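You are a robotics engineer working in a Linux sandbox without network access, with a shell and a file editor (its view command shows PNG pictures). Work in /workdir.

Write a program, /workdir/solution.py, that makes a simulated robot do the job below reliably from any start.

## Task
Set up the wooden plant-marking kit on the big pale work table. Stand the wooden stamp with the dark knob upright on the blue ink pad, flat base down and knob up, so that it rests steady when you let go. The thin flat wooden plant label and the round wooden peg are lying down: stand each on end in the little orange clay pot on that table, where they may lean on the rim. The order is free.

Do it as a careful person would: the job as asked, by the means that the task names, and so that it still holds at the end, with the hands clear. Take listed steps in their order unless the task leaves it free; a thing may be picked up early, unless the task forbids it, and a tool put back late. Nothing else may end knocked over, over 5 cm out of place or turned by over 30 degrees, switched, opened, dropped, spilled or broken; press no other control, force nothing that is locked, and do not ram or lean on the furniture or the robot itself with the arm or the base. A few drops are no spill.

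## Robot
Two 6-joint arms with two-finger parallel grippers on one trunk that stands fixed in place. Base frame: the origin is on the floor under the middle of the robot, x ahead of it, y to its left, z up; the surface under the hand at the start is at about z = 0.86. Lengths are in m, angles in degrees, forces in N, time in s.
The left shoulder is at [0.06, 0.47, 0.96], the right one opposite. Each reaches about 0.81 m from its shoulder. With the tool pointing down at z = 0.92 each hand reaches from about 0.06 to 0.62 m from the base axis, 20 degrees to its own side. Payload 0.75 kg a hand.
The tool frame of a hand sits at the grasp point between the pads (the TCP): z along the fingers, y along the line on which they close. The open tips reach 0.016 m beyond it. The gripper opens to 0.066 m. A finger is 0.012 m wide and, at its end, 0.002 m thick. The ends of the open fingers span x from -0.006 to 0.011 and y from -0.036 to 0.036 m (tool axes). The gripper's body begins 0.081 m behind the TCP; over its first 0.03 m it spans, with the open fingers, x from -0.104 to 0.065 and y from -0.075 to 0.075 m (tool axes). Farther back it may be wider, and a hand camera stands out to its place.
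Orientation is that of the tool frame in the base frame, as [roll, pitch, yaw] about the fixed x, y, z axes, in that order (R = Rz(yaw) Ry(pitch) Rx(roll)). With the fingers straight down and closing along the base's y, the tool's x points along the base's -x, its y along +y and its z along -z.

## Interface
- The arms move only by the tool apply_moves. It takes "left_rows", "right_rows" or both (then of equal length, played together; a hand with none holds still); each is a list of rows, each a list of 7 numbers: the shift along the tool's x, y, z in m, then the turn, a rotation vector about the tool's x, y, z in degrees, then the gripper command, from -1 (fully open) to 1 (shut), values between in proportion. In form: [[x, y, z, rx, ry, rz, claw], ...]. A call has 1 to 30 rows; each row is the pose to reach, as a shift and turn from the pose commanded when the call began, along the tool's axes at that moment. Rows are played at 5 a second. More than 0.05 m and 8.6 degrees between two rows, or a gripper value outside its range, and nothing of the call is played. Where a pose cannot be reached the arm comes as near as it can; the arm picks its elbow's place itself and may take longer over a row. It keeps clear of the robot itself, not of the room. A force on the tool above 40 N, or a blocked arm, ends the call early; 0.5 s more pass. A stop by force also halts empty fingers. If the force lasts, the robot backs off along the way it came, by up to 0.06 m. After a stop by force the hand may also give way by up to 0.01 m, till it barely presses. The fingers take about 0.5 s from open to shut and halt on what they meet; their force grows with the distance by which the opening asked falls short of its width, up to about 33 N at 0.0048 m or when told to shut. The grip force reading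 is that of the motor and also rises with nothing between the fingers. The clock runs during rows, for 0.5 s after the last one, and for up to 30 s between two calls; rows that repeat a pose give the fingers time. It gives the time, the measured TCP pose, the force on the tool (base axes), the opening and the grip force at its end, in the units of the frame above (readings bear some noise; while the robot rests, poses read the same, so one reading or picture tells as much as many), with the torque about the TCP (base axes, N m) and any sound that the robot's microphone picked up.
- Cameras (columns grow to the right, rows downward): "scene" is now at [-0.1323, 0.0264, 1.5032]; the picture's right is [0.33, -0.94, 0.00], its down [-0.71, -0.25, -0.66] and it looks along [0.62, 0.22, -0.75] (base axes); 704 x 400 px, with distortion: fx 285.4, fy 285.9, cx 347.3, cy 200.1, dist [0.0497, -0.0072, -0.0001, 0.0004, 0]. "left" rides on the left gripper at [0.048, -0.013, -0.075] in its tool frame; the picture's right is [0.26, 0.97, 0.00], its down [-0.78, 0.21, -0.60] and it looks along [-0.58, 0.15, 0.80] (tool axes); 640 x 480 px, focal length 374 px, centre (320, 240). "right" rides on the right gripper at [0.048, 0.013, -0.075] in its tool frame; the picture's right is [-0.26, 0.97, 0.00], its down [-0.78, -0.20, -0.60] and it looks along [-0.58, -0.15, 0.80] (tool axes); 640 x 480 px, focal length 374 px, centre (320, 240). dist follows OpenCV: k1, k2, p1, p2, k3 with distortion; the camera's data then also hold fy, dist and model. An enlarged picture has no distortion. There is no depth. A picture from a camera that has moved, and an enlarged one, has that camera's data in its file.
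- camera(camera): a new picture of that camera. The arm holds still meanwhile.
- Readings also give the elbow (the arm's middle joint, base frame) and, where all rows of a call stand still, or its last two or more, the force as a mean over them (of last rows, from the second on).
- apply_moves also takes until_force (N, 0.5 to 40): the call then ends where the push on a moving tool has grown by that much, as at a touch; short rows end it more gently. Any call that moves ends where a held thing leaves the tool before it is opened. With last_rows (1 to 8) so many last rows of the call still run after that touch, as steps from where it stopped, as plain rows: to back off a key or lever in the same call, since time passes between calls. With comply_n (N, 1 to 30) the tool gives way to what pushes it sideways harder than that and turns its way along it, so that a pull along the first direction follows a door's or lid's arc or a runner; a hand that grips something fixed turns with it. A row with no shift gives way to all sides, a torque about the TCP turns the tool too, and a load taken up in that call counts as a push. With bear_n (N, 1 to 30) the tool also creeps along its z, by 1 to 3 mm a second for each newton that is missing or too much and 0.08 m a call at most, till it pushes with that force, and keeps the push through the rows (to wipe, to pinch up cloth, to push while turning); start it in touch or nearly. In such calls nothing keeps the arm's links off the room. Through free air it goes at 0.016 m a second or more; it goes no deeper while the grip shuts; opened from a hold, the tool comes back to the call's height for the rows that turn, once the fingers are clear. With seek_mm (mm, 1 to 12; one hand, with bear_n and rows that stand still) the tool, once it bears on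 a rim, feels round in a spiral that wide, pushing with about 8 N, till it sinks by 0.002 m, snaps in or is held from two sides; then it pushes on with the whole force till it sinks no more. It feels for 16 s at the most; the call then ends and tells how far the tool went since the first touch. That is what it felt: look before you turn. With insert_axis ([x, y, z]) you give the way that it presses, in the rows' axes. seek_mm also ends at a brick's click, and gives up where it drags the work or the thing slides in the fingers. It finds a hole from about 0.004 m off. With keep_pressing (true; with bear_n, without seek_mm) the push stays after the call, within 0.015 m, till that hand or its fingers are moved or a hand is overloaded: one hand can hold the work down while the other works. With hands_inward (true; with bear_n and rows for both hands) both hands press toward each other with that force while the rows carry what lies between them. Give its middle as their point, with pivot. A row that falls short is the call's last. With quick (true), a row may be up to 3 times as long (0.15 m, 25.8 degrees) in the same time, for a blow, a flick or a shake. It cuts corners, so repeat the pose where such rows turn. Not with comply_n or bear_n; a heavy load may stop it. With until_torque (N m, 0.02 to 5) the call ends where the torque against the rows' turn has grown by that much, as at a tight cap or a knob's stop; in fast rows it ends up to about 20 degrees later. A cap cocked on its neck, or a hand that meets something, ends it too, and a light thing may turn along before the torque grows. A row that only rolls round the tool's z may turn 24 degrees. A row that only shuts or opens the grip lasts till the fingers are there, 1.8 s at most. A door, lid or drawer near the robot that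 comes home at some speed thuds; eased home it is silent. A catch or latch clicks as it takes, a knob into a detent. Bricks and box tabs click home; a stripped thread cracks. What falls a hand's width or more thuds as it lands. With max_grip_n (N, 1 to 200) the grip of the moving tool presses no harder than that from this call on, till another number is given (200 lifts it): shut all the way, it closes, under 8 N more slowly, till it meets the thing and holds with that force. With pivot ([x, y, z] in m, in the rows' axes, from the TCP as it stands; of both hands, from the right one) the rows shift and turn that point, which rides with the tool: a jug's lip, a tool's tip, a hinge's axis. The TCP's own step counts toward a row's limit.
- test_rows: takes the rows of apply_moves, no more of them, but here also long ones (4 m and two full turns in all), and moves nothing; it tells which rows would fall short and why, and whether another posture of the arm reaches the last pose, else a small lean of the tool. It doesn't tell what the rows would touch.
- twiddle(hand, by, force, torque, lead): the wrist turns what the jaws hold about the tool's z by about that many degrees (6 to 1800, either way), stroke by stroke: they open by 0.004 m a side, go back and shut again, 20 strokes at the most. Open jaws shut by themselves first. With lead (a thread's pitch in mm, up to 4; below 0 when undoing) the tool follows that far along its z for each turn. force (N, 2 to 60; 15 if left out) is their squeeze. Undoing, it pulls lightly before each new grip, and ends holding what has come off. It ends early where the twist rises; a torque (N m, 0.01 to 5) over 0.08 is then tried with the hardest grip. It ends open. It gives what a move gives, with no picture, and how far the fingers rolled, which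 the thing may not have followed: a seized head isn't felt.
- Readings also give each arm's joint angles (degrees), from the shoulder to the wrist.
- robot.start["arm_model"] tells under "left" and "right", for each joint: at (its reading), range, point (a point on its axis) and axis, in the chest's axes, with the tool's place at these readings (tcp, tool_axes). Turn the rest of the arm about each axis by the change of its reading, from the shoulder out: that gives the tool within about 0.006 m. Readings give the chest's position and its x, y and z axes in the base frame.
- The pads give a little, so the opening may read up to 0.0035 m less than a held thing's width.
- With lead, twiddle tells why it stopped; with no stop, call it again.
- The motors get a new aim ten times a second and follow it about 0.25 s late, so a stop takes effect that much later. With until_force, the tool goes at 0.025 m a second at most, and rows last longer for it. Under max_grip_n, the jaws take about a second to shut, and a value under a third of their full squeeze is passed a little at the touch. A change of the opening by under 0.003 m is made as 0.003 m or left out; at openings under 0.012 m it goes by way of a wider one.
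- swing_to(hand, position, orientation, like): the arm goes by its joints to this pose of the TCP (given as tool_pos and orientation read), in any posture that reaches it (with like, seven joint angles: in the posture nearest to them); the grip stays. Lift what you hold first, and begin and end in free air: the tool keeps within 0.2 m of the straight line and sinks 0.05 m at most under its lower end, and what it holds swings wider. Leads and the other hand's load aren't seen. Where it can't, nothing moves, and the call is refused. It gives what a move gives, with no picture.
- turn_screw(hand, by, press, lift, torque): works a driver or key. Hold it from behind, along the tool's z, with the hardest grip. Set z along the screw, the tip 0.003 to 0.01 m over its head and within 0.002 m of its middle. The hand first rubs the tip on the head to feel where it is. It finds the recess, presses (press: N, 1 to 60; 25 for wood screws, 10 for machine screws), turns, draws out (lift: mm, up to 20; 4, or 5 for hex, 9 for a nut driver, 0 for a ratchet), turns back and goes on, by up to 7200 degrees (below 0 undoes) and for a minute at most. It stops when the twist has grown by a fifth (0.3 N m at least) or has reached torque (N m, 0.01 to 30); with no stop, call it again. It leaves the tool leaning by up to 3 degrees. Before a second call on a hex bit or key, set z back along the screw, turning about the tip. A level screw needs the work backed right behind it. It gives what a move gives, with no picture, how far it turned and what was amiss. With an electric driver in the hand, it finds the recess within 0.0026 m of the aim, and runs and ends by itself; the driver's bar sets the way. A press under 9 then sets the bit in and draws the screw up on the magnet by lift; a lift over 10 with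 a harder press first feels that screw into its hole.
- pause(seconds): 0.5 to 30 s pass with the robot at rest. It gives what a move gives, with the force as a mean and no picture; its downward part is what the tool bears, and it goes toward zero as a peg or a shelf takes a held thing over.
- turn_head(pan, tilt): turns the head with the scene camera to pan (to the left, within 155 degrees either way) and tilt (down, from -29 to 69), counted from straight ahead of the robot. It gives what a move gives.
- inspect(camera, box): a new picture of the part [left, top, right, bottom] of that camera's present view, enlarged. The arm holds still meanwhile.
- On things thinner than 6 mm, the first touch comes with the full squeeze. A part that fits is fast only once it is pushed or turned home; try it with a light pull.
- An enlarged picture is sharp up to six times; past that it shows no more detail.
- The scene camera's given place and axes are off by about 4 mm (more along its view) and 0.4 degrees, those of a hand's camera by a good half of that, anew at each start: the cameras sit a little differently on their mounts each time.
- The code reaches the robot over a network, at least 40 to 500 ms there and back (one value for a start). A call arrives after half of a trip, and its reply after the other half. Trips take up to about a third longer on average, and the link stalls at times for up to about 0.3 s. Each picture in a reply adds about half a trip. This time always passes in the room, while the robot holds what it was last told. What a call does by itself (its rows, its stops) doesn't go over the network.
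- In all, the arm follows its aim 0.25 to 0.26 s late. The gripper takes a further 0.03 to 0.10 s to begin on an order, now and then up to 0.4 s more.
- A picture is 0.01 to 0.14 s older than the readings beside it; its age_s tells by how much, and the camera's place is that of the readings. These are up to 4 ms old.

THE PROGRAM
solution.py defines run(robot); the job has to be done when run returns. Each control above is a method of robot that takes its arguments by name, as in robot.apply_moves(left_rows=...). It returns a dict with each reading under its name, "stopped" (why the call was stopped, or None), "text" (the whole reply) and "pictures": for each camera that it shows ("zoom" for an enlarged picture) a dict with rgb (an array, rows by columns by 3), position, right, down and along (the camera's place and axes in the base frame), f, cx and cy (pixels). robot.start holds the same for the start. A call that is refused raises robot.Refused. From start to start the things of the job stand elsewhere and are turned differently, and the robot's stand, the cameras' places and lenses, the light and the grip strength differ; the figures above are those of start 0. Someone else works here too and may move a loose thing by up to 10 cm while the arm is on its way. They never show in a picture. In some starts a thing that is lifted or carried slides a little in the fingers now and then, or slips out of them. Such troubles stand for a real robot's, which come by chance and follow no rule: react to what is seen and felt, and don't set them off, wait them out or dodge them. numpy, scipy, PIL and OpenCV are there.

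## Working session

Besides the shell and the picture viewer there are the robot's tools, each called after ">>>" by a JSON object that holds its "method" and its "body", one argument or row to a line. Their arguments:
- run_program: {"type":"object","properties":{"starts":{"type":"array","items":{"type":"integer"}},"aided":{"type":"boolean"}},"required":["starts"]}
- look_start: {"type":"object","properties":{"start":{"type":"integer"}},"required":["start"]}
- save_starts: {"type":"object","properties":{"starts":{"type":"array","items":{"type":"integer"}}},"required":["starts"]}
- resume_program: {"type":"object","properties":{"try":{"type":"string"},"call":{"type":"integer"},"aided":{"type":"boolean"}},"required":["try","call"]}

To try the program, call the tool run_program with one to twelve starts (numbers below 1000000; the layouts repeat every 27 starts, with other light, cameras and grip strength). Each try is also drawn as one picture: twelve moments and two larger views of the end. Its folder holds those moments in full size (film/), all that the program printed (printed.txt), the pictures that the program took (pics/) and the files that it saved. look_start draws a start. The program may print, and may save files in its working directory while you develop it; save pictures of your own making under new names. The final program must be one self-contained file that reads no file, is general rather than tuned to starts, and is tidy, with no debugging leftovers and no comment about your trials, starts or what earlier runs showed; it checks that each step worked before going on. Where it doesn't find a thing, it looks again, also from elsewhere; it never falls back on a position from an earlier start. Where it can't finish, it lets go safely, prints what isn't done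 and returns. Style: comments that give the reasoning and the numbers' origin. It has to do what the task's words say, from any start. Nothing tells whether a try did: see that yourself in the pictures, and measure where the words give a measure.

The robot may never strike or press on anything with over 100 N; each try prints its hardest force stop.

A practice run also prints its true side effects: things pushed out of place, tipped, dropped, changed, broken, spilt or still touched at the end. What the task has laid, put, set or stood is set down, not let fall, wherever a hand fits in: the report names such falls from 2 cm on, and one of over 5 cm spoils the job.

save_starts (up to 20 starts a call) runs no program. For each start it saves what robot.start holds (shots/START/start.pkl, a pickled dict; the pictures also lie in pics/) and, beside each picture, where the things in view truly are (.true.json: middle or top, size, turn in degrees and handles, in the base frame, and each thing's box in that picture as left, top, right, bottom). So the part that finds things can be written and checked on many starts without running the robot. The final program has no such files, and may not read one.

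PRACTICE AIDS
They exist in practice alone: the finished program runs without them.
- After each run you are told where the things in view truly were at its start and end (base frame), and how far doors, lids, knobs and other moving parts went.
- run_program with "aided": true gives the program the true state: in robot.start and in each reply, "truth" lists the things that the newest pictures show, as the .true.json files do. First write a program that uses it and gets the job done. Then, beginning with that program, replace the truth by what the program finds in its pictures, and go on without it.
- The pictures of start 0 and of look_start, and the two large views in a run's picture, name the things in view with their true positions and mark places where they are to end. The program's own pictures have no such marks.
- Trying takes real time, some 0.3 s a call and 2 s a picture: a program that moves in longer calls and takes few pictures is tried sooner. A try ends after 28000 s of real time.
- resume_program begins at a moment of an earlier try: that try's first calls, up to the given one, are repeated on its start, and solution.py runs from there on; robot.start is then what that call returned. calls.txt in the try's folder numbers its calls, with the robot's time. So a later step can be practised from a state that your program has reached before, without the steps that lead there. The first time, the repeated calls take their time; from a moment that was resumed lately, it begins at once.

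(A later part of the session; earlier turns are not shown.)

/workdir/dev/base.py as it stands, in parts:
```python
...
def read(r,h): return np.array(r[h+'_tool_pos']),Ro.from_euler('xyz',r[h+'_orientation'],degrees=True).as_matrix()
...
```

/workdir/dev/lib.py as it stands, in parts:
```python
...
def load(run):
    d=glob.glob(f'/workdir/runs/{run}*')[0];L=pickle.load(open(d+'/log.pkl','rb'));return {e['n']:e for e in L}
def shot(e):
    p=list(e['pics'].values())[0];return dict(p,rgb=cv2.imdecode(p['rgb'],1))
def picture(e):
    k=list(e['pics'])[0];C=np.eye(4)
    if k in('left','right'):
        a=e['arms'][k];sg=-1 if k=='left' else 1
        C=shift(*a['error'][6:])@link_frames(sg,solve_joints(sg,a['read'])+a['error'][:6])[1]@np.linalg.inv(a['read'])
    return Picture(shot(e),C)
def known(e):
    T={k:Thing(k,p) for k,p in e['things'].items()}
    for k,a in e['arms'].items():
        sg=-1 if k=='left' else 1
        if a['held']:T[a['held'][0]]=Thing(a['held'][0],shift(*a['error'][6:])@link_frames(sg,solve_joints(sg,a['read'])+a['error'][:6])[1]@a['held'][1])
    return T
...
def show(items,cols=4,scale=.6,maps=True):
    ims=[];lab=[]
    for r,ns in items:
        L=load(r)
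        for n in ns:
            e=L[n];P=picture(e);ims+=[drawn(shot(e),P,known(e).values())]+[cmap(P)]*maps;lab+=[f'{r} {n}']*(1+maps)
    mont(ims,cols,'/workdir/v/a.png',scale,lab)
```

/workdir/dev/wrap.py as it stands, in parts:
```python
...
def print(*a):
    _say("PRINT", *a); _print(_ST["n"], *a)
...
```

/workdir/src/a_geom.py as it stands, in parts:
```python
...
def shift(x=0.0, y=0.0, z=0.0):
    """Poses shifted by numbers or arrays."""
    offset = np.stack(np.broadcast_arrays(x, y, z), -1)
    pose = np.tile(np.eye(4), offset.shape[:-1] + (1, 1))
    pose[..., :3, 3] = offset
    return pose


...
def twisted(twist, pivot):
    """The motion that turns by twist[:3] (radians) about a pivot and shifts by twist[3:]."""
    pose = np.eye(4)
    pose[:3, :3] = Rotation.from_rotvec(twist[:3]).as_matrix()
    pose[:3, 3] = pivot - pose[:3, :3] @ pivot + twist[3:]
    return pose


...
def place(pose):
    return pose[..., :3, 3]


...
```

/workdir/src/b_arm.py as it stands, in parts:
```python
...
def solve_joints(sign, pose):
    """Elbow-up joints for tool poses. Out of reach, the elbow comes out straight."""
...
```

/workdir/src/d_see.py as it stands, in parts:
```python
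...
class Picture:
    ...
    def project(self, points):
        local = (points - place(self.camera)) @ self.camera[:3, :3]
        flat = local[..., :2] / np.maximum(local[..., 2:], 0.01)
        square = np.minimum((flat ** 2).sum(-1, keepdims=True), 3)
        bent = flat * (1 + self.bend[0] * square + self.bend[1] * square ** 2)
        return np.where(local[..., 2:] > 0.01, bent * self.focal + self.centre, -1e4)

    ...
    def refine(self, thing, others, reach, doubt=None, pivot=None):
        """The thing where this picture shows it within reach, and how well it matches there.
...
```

View /workdir/v/a.png

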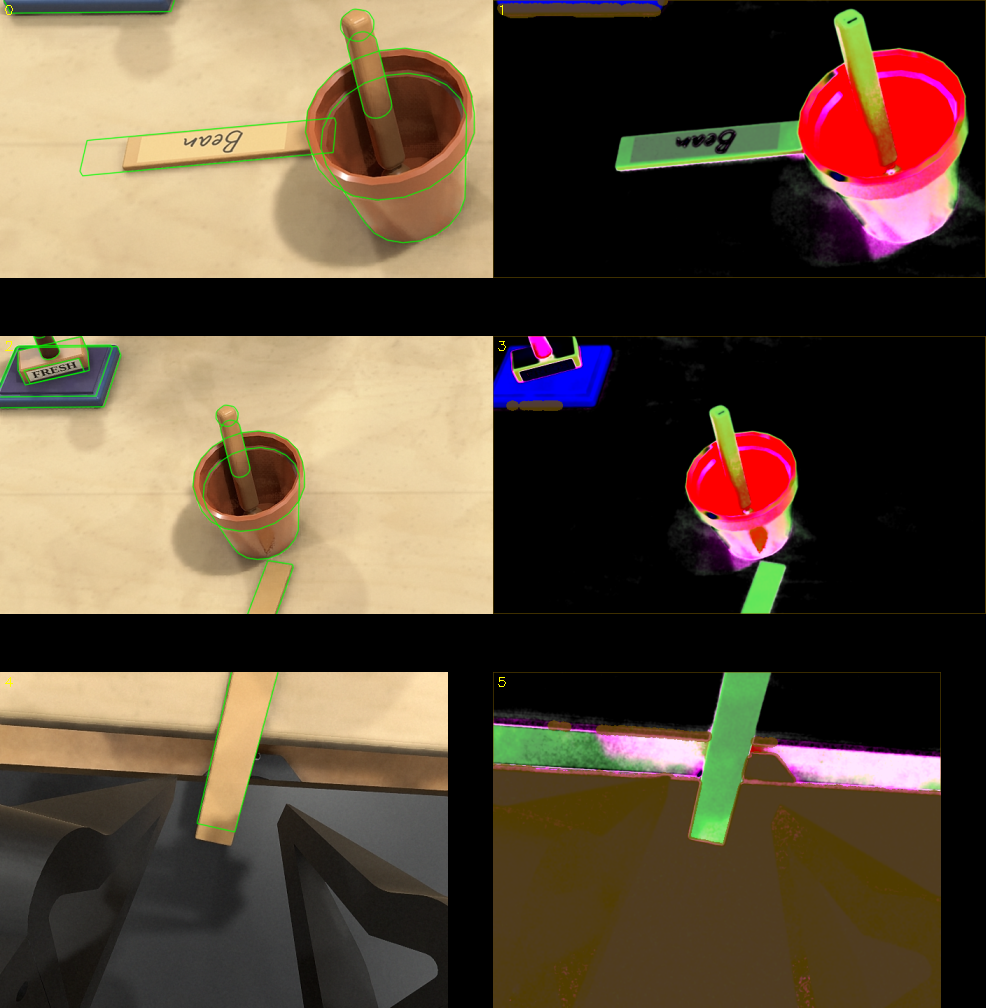

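```bash
cd /workdir; cat > dev/lag.py <<'E'
exec(open('dev/lib.py').read())
np.set_printoptions(precision=1,suppress=True,linewidth=200)
def rp(r,s):
    T=shift(*r[s+'_tool_pos']);T[:3,:3]=Rotation.from_euler('xyz',r[s+'_orientation'],degrees=True).as_matrix();return T
run=sys.argv[1];side=sys.argv[2];sg=-1 if side=='left' else 1;a,b=map(int,sys.argv[3:5])
L=load(run);aim=rp(pickle.load(open(f'shots/{int(run.split("start")[1])}/start.pkl','rb')),side)
for n,e in L.items():
    rows=e['kw'].get(side+'_rows')
    if rows:
        r=np.array(rows[-1]);aim=aim@twisted(np.r_[np.radians(r[3:6]),r[:3]],np.zeros(3));R=rp(e['rep'],side)
        if a<=n<=b:print(n,len(rows),'z %.1f'%(R[2,3]*1000),(place(aim)-place(R))*1000,solve_joints(sg,aim)-solve_joints(sg,R),solve_joints(sg,R),e['rep'][side+'_wrist_force'])
E
sed -n '/^10[0-9] /,/^111 /p' runs/012_start17/events.txt | cut -c1-150; python3 dev/lag.py 012_start17 right 100 112;python3 dev/lag.py 012_start17 left 100 112;  python3 dev/lag.py 012_start24 left 171 179; sed -n '/^ 2[4-9] /,/^ 5[0-9] /p' runs/012_start23/events.txt | cut -c1-150 | head -32
```

```text
100 152.1 grip 0.044 -> 0.0434 0.0 N
101 152.1 look left label ['label'] [ 0.7  0.2 -0.2] mm [-0.  0. -0.] deg
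102 154.1 settle [431.7   9.4 895.9] miss [ 2.1 -0.4 -0.5] mm [ 0.2 -0.1  0.9] deg
103 154.1 look left label ['label'] [ 0.2  0.3 -0.3] mm [-0.  0. -0.] deg
104 155.5 settle [431.7   9.4 889.9] miss [-0.2 -1.   0.5] mm [-0.3  0.2  0. ] deg
110 161.5 lower True [ 1.  -2.   0.8] mm [-0.3 -0.2 -0.1] deg F [-18.2, 19.9, -0.9]
111 163.0 grip 0.000 -> 0.0000 19.6 N
100 3 z 917.8 [ 0.6 -1.1 -3.7] [ 0.1  0.7 -0.7 -0.2  0.2  0. ] [ 46.1  44.5  50.5  16.7  73.7 122.9] [-13.1, 14.2, -1.9]
102 3 z 893.2 [-2.  -0.4 -7.6] [ 0.1  0.5  0.4  0.2 -0.4 -0.4] [ 46.3  45.8  52.8  16.7  69.5 122.9] [3.6, -2.8, 5.5]
104 1 z 888.5 [-1.8  0.7 -8. ] [ 0.1  0.5  0.6 -0.2 -0.4 -0.3] [ 46.3  45.8  53.8  17.5  68.7 121.6] [2.9, -2.6, 6.2]
105 1 z 881.2 [-1.8  0.9 -7.3] [ 0.1  0.2  0.9 -0.1 -0.8 -0. ] [ 46.3  46.3  54.2  17.2  68.1 121.1] [0.8, -0.2, 4.2]
106 1 z 879.6 [-2.3  1.1 -8.3] [ 0.1  0.3  1.  -0.  -0.7 -0.1] [ 46.3  46.4  54.4  17.1  67.7 121.1] [2.9, -3.3, 5.8]
107 1 z 876.7 [-2.5  1.4 -8.1] [ 0.1  0.2  1.2 -0.1 -0.8 -0.2] [ 46.3  46.6  54.5  17.2  67.4 121. ] [3.9, -1.7, 7.8]
108 1 z 876.6 [ -3.    1.5 -10.7] [ 0.2  0.4  1.1 -0.1 -0.8 -0.2] [ 46.3  46.5  54.8  17.3  67.  120.9] [12.8, -11.6, 14.6]
109 1 z 876.8 [ -3.4   1.5 -13.5] [ 0.2  0.8  0.9 -0.2 -0.6 -0.3] [ 46.2  46.3  55.2  17.4  66.5 120.9] [13.9, -11.9, 14.6]
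110 1 z 882.0 [-0.  -0.6 -3. ] [ 0.1  0.2  0.1 -0.2 -0.4 -0.2] [ 46.3  46.5  53.7  17.3  68.  121. ] [-18.2, 19.9, -0.9]
111 3 z 881.7 [-0.9  1.  -2.7] [ 0.   0.1  0.2 -0.1  0.1 -0.2] [ 46.4  46.6  53.6  17.2  67.5 121.1] [6.5, -5.3, 4.8]
112 3 z 881.4 [ 0.3  0.1 -2.4] [-0.   0.1  0.2 -0.  -0.3 -0.2] [ 46.4  46.6  53.6  17.1  68.  121. ] [-12.5, 12.4, -0.6]
171 1 z 888.5 [-2.5 -0.  -5. ] [-0.   0.8  0.4  0.5 -0.2 -0.7] [ 11.2  -6.4 138.   37.9  45.4  86.9] [3.2, 1.8, 7.7]
172 1 z 881.9 [-2.   0.9 -4.6] [-0.   0.7  0.3  0.  -0.3 -0. ] [ 11.2  -5.2 138.5  39.4  44.5  84.5] [2.9, -0.3, 7.1]
173 1 z 879.5 [-2.8  0.7 -4.8] [ 0.1  0.6  0.5  0.  -0.3 -0. ] [ 11.1  -4.7 138.5  39.8  44.1  83.9] [2.6, 0.0, 7.8]
174 1 z 876.8 [-2.9  1.5 -4.7] [-0.1  0.4  0.6  0.2 -0.4 -0.2] [ 11.2  -4.1 138.6  40.   43.7  83.6] [2.8, 0.3, 7.3]
175 1 z 875.7 [-3.   1.6 -6.2] [-0.1  0.8  0.5  0.  -0.4 -0.2] [ 11.2  -4.1 138.9  40.6  43.2  83. ] [0.8, 2.7, 15.3]
176 1 z 875.5 [-3.5  1.5 -8.6] [ 0.   1.2  0.6  0.1 -0.7 -0.2] [ 11.1  -4.1 139.   41.   43.1  82.3] [-3.4, 6.8, 21.4]
177 1 z 875.9 [-5.5  0.4 -4.9] [ 0.1  0.6  0.4 -0.2  0.5  0. ] [ 11.   -4.1 138.9  40.9  43.5  83.4] [-0.5, 0.6, 2.3]
178 3 z 875.6 [-5.3  0.3 -4.6] [ 0.1  0.6  0.4 -0.3  0.4  0.1] [ 11.   -4.  138.9  41.   43.6  83.3] [2.1, 1.0, 5.0]
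179 3 z 876.5 [ 2.8  2.3 -5.5] [-0.3  1.   0.2  0.4 -1.3 -0.2] [ 11.4  -4.4 139.2  40.3  45.2  83.6] [4.5, 0.1, -1.8]
 24  33.4 plan_goal cost 0.5 tilt 10
 25  35.8 travel left [ 47.  23.  79. -10.  76.  75.] miss [-0.   0.4 -0.3  0.5  0.5 -0.1] open 0.0222
 26  35.8 look left pad ['pad'] [-4.   0.9 -2.3] mm [ 0.3  0.3 -0.4] deg
 27  35.8 base_in_place True
 27  35.8 measure_hold tool frame foot [-6.5 -4.   0. ] mm [ 0.7 -6.8  0.8] deg, middle [-2.3 -3.6 -0.5]
 27  35.8 plan_goal cost 0.1 tilt 3
 28  37.2 travel left [44. 24. 76. -3. 80. 71.] miss [-0.  -0.  -0.3  0.2  0.4 -0.3] open 0.0222
 29  37.2 look left pad ['pad'] [ 1.1  0.8 -0.7] mm [-0.1 -0.1  0.3] deg
 30  37.2 base_in_place False
 31  39.7 travel left [ 70.  34.  59.  -8.  93. 131.] miss [-0.2 -0.3  0.5 -0.5 -0.3 -0.1] open 0.0222
 34  39.7 find pad [401.8 117.5 867.5] lean 0
 34  39.7 plan_goal cost 0.2 tilt 3
 35  43.0 travel left [ 45.  27.  72.  -2.  84. 133.] miss [ 0.  -0.2  0.6  0.1 -0.6  0.1] open 0.0222
 36  43.0 look left pad [] [0. 0. 0.] mm [0. 0. 0.] deg
 37  43.0 base_in_place True
 37  43.0 measure_hold tool frame foot [ 8.  -0.4 -0.1] mm [0.2 6.2 0. ] deg, middle [ 4.2 -0.2  0.3]
 37  43.0 plan_goal cost 0.0 tilt 10
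 38  44.3 travel left [ 47.  30.  67.  -6.  91. 135.] miss [-0.   0.3 -0.4  0.3  0.  -0.3] open 0.0222
 39  44.3 look left pad [] [0. 0. 0.] mm [0. 0. 0.] deg
 40  44.3 base_in_place True
 40  44.3 measure_hold tool frame foot [ 1.  -0.4 -0.1] mm [0.1 0.1 0.2] deg, middle [ 0.9 -0.3 -0.1]
 40  44.3 settle [398.1 123.2 956.7] miss [ 0.9 -2.5 -0.5] mm [-0.3  0.2 -0.3] deg
 41  45.6 settle [398.1 123.2 949.7] miss [-0.3 -0.5 -0.2] mm [0.1 0.1 0.2] deg
 43  46.5 base_in_place True
 50  52.1 lower True [  0.2  -0.  -11.2] mm [-0.  -0.2 -0.3] deg F [1.2, -1.0, 6.0]
```

```bash
cd /workdir; cat > /tmp/a.py <<'E'
exec(open('dev/lib.py').read())
show([('012_start23',[27,30,34,37,43])],4,.6)
L=load('012_start21');last=None
for n,e in L.items():
    for t in e['rep'].get('truth',[]):
        if t['name']=='coffee mill crank':
            if t['now']!=last:print(n,t['now'],t['centre']);last=t['now']
L=load('012_start23')
for n in (27,30,37,43):
    e=L[n];P=picture(e);T=known(e);t,m=P.refine(T['pad'],list(T.values()),.01);print(n,m,(t.middle-T['pad'].middle)*1000)
E
python3 /tmp/a.py; grep -v "find \|search" runs/012_start21/events.txt | tail -22 | cut -c1-150
```

```text
1 0.0 [0.619, 0.06, 1.051]
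121 -0.7 [0.619, 0.06, 1.051]
122 -0.8 [0.619, 0.06, 1.051]
123 -0.9 [0.619, 0.06, 1.051]
129 -2.3 [0.619, 0.06, 1.051]
130 -2.5 [0.619, 0.06, 1.051]
27 Match(contrast=np.float64(0.8402697220444679), seen=np.float64(0.6610719162494311), offset=array([0, 0])) [5.77 0.01 0.  ]
30 Match(contrast=np.float64(0.8478712290525436), seen=np.float64(0.7324458204334365), offset=array([0, 0])) [ 6.08 -0.05  0.  ]
37 Match(contrast=np.float64(0.5634717419743538), seen=np.float64(0.7527815622161671), offset=array([0, 0])) [ 1.26 -0.05  0.  ]
43 Match(contrast=np.float64(0.49333199113607407), seen=np.float64(0.6314257557353379), offset=array([0, 0])) [ 0.39 -0.03  0.  ]
 96 159.1 travel left [ 57.  47.  50. -34.  93. -74.] miss [ 0.1  0.  -0.6  0.2  0.  -0.3] open 0.0658
 97 160.7 grip 0.044 -> 0.0437 0.1 N
 98 160.7 look left label ['label'] [ 0.9  1.8 -0.5] mm [-0.1  0.2 -0.3] deg
100 164.0 settle [436.7  92.4 894.5] miss [-0.3  1.6  0.2] mm [0.5 0.1 0.2] deg
101 164.0 look left label ['label'] [-0.1  0.4 -0.7] mm [-0.1 -0.  -0.1] deg
105 168.9 settle [436.7  92.4 888.5] miss [-1.4  0.5 -0.9] mm [0.4 0.3 0. ] deg
113 177.7 lower True [ -1.   -1.8 -11.2] mm [ 0.4 -0.4 -0.8] deg F [-3.9, 7.6, 4.4]
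114 179.4 grip 0.000 -> 0.0168 32.1 N
115 181.6 plan_goal cost 4.6 tilt 50
117 188.7 travel left [ 31.  31.  55.  11.  45. -23.] miss [-0.   0.   0.1 -0.1  0.1  0.1] open 0.0168
118 188.7 look left pot [] [0. 0. 0.] mm [0. 0. 0.] deg
119 188.7 base_in_place True
119 188.7 measure_hold tool frame foot [ 0.6 -2.6  3. ] mm [ 0.3  0.1 -0.3] deg, middle [ 0.6 -2.1  3.1]
120 191.0 settle [ 602.2  120.9 1081.2] miss [-0.4  0.1 -2.2] mm [0.  0.5 0. ] deg
121 193.0 settle [ 602.2  120.9 1014.2] miss [-0.3  1.7  0.8] mm [-0.   0.2  0.2] deg
123 194.1 base_in_place True
128 200.1 lower False [ -0.   -0.3 -13.4] mm [ 0.1 -0.1  0.1] deg F [6.4, -3.5, 10.0]
129 201.8 grip 0.034 -> 0.0333 0.0 N
131 208.9 travel left [-21. -25.  95.   0. 110. -21.] miss [-0.8 -1.5  0.9  0.7 -0.8 -0.3] open 0.0339
132 210.6 grip 0.066 -> 0.0658 0.0 N
136 210.6 PRINT Done: the stamp stands on the pad, the peg and the label in the pot.
136 210.6 cpu 18
```

View /workdir/v/a.png

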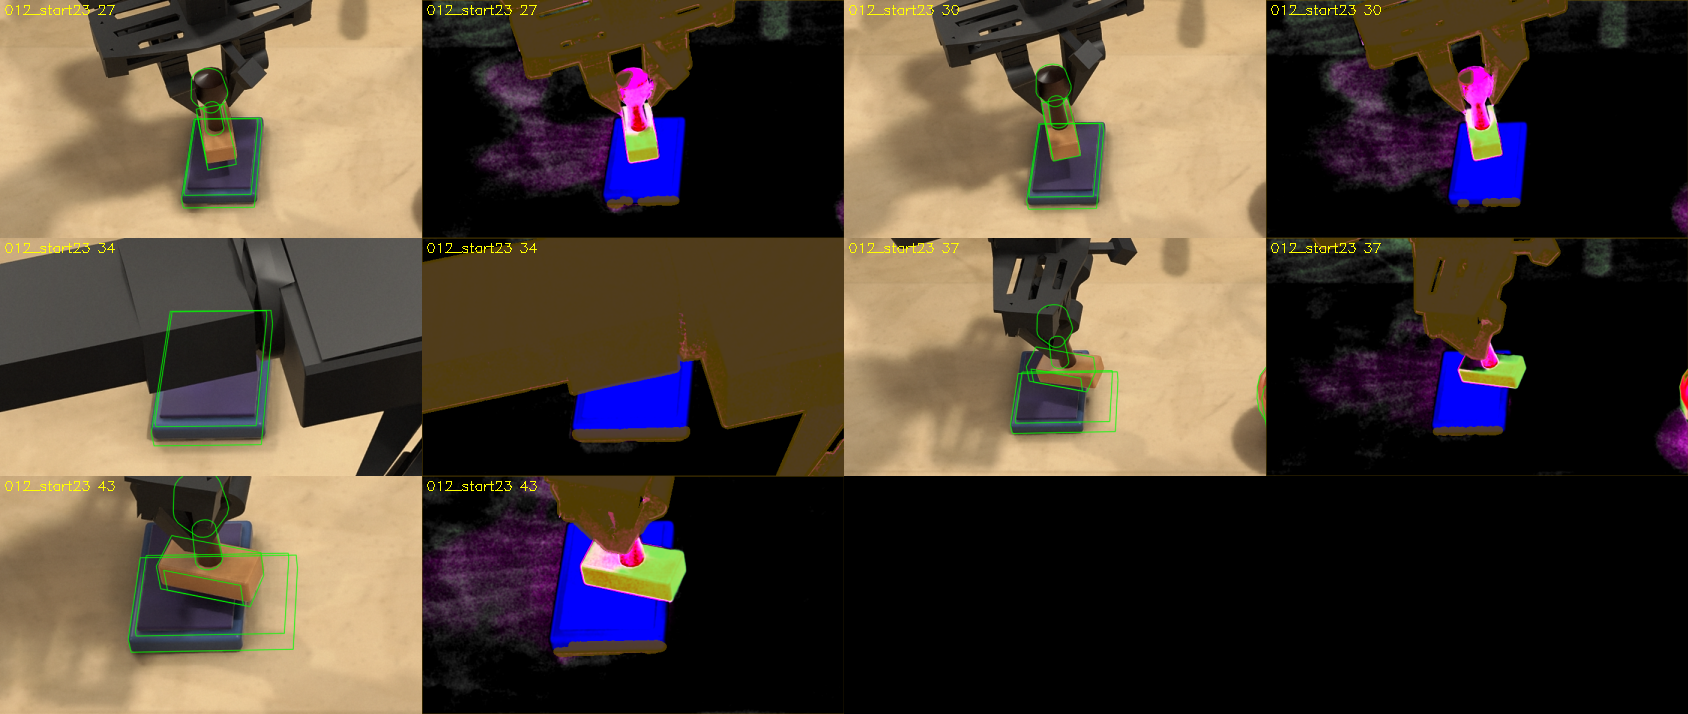

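```bash
cd /workdir; cat > /tmp/a.py <<'E'
exec(open('dev/lib.py').read())
np.set_printoptions(precision=4)
L=load('012_start24')
def ray(P,u,v):
    d=np.r_[(np.array([u,v])-P.centre)/P.focal,1];return place(P.camera),P.camera[:3,:3]@d
ims=[]
for n in (240,247,250,255):
    P=picture(L[n]);im=shot(L[n])['rgb'][:,:,::-1].copy()
    o=[]
    for z in (.80,.82,.84,.86):
        xs=np.arange(.1,.2,.001)
        ys=np.linspace(.12,.22,20)
        pts=np.stack(np.broadcast_arrays(xs[:,None],ys,z),-1);uv=P.project(pts)
        rgb=np.float32(shot(L[n])['rgb']);w=np.log((rgb[...,0]+4)/(rgb[...,2]+4))
        g=np.median(map_coordinates(w,[uv[...,1],uv[...,0]],order=1,cval=np.nan),1)
        d=np.nan_to_num(np.diff(g));o.append(xs[np.argmax(d*(g[:-1]<.2))])
    print(n,place(P.camera),np.array(o))
E
python3 /tmp/a.py
```

```text
240 [-0.1248 -0.0001  1.5083] [0.1 0.1 0.1 0.1]
247 [0.2352 0.2579 1.1055] [0.161 0.166 0.171 0.176]
250 [0.1796 0.1804 1.0085] [0.163 0.165 0.166 0.168]
255 [0.1779 0.1832 0.9819] [0.163 0.165 0.167 0.168]
```

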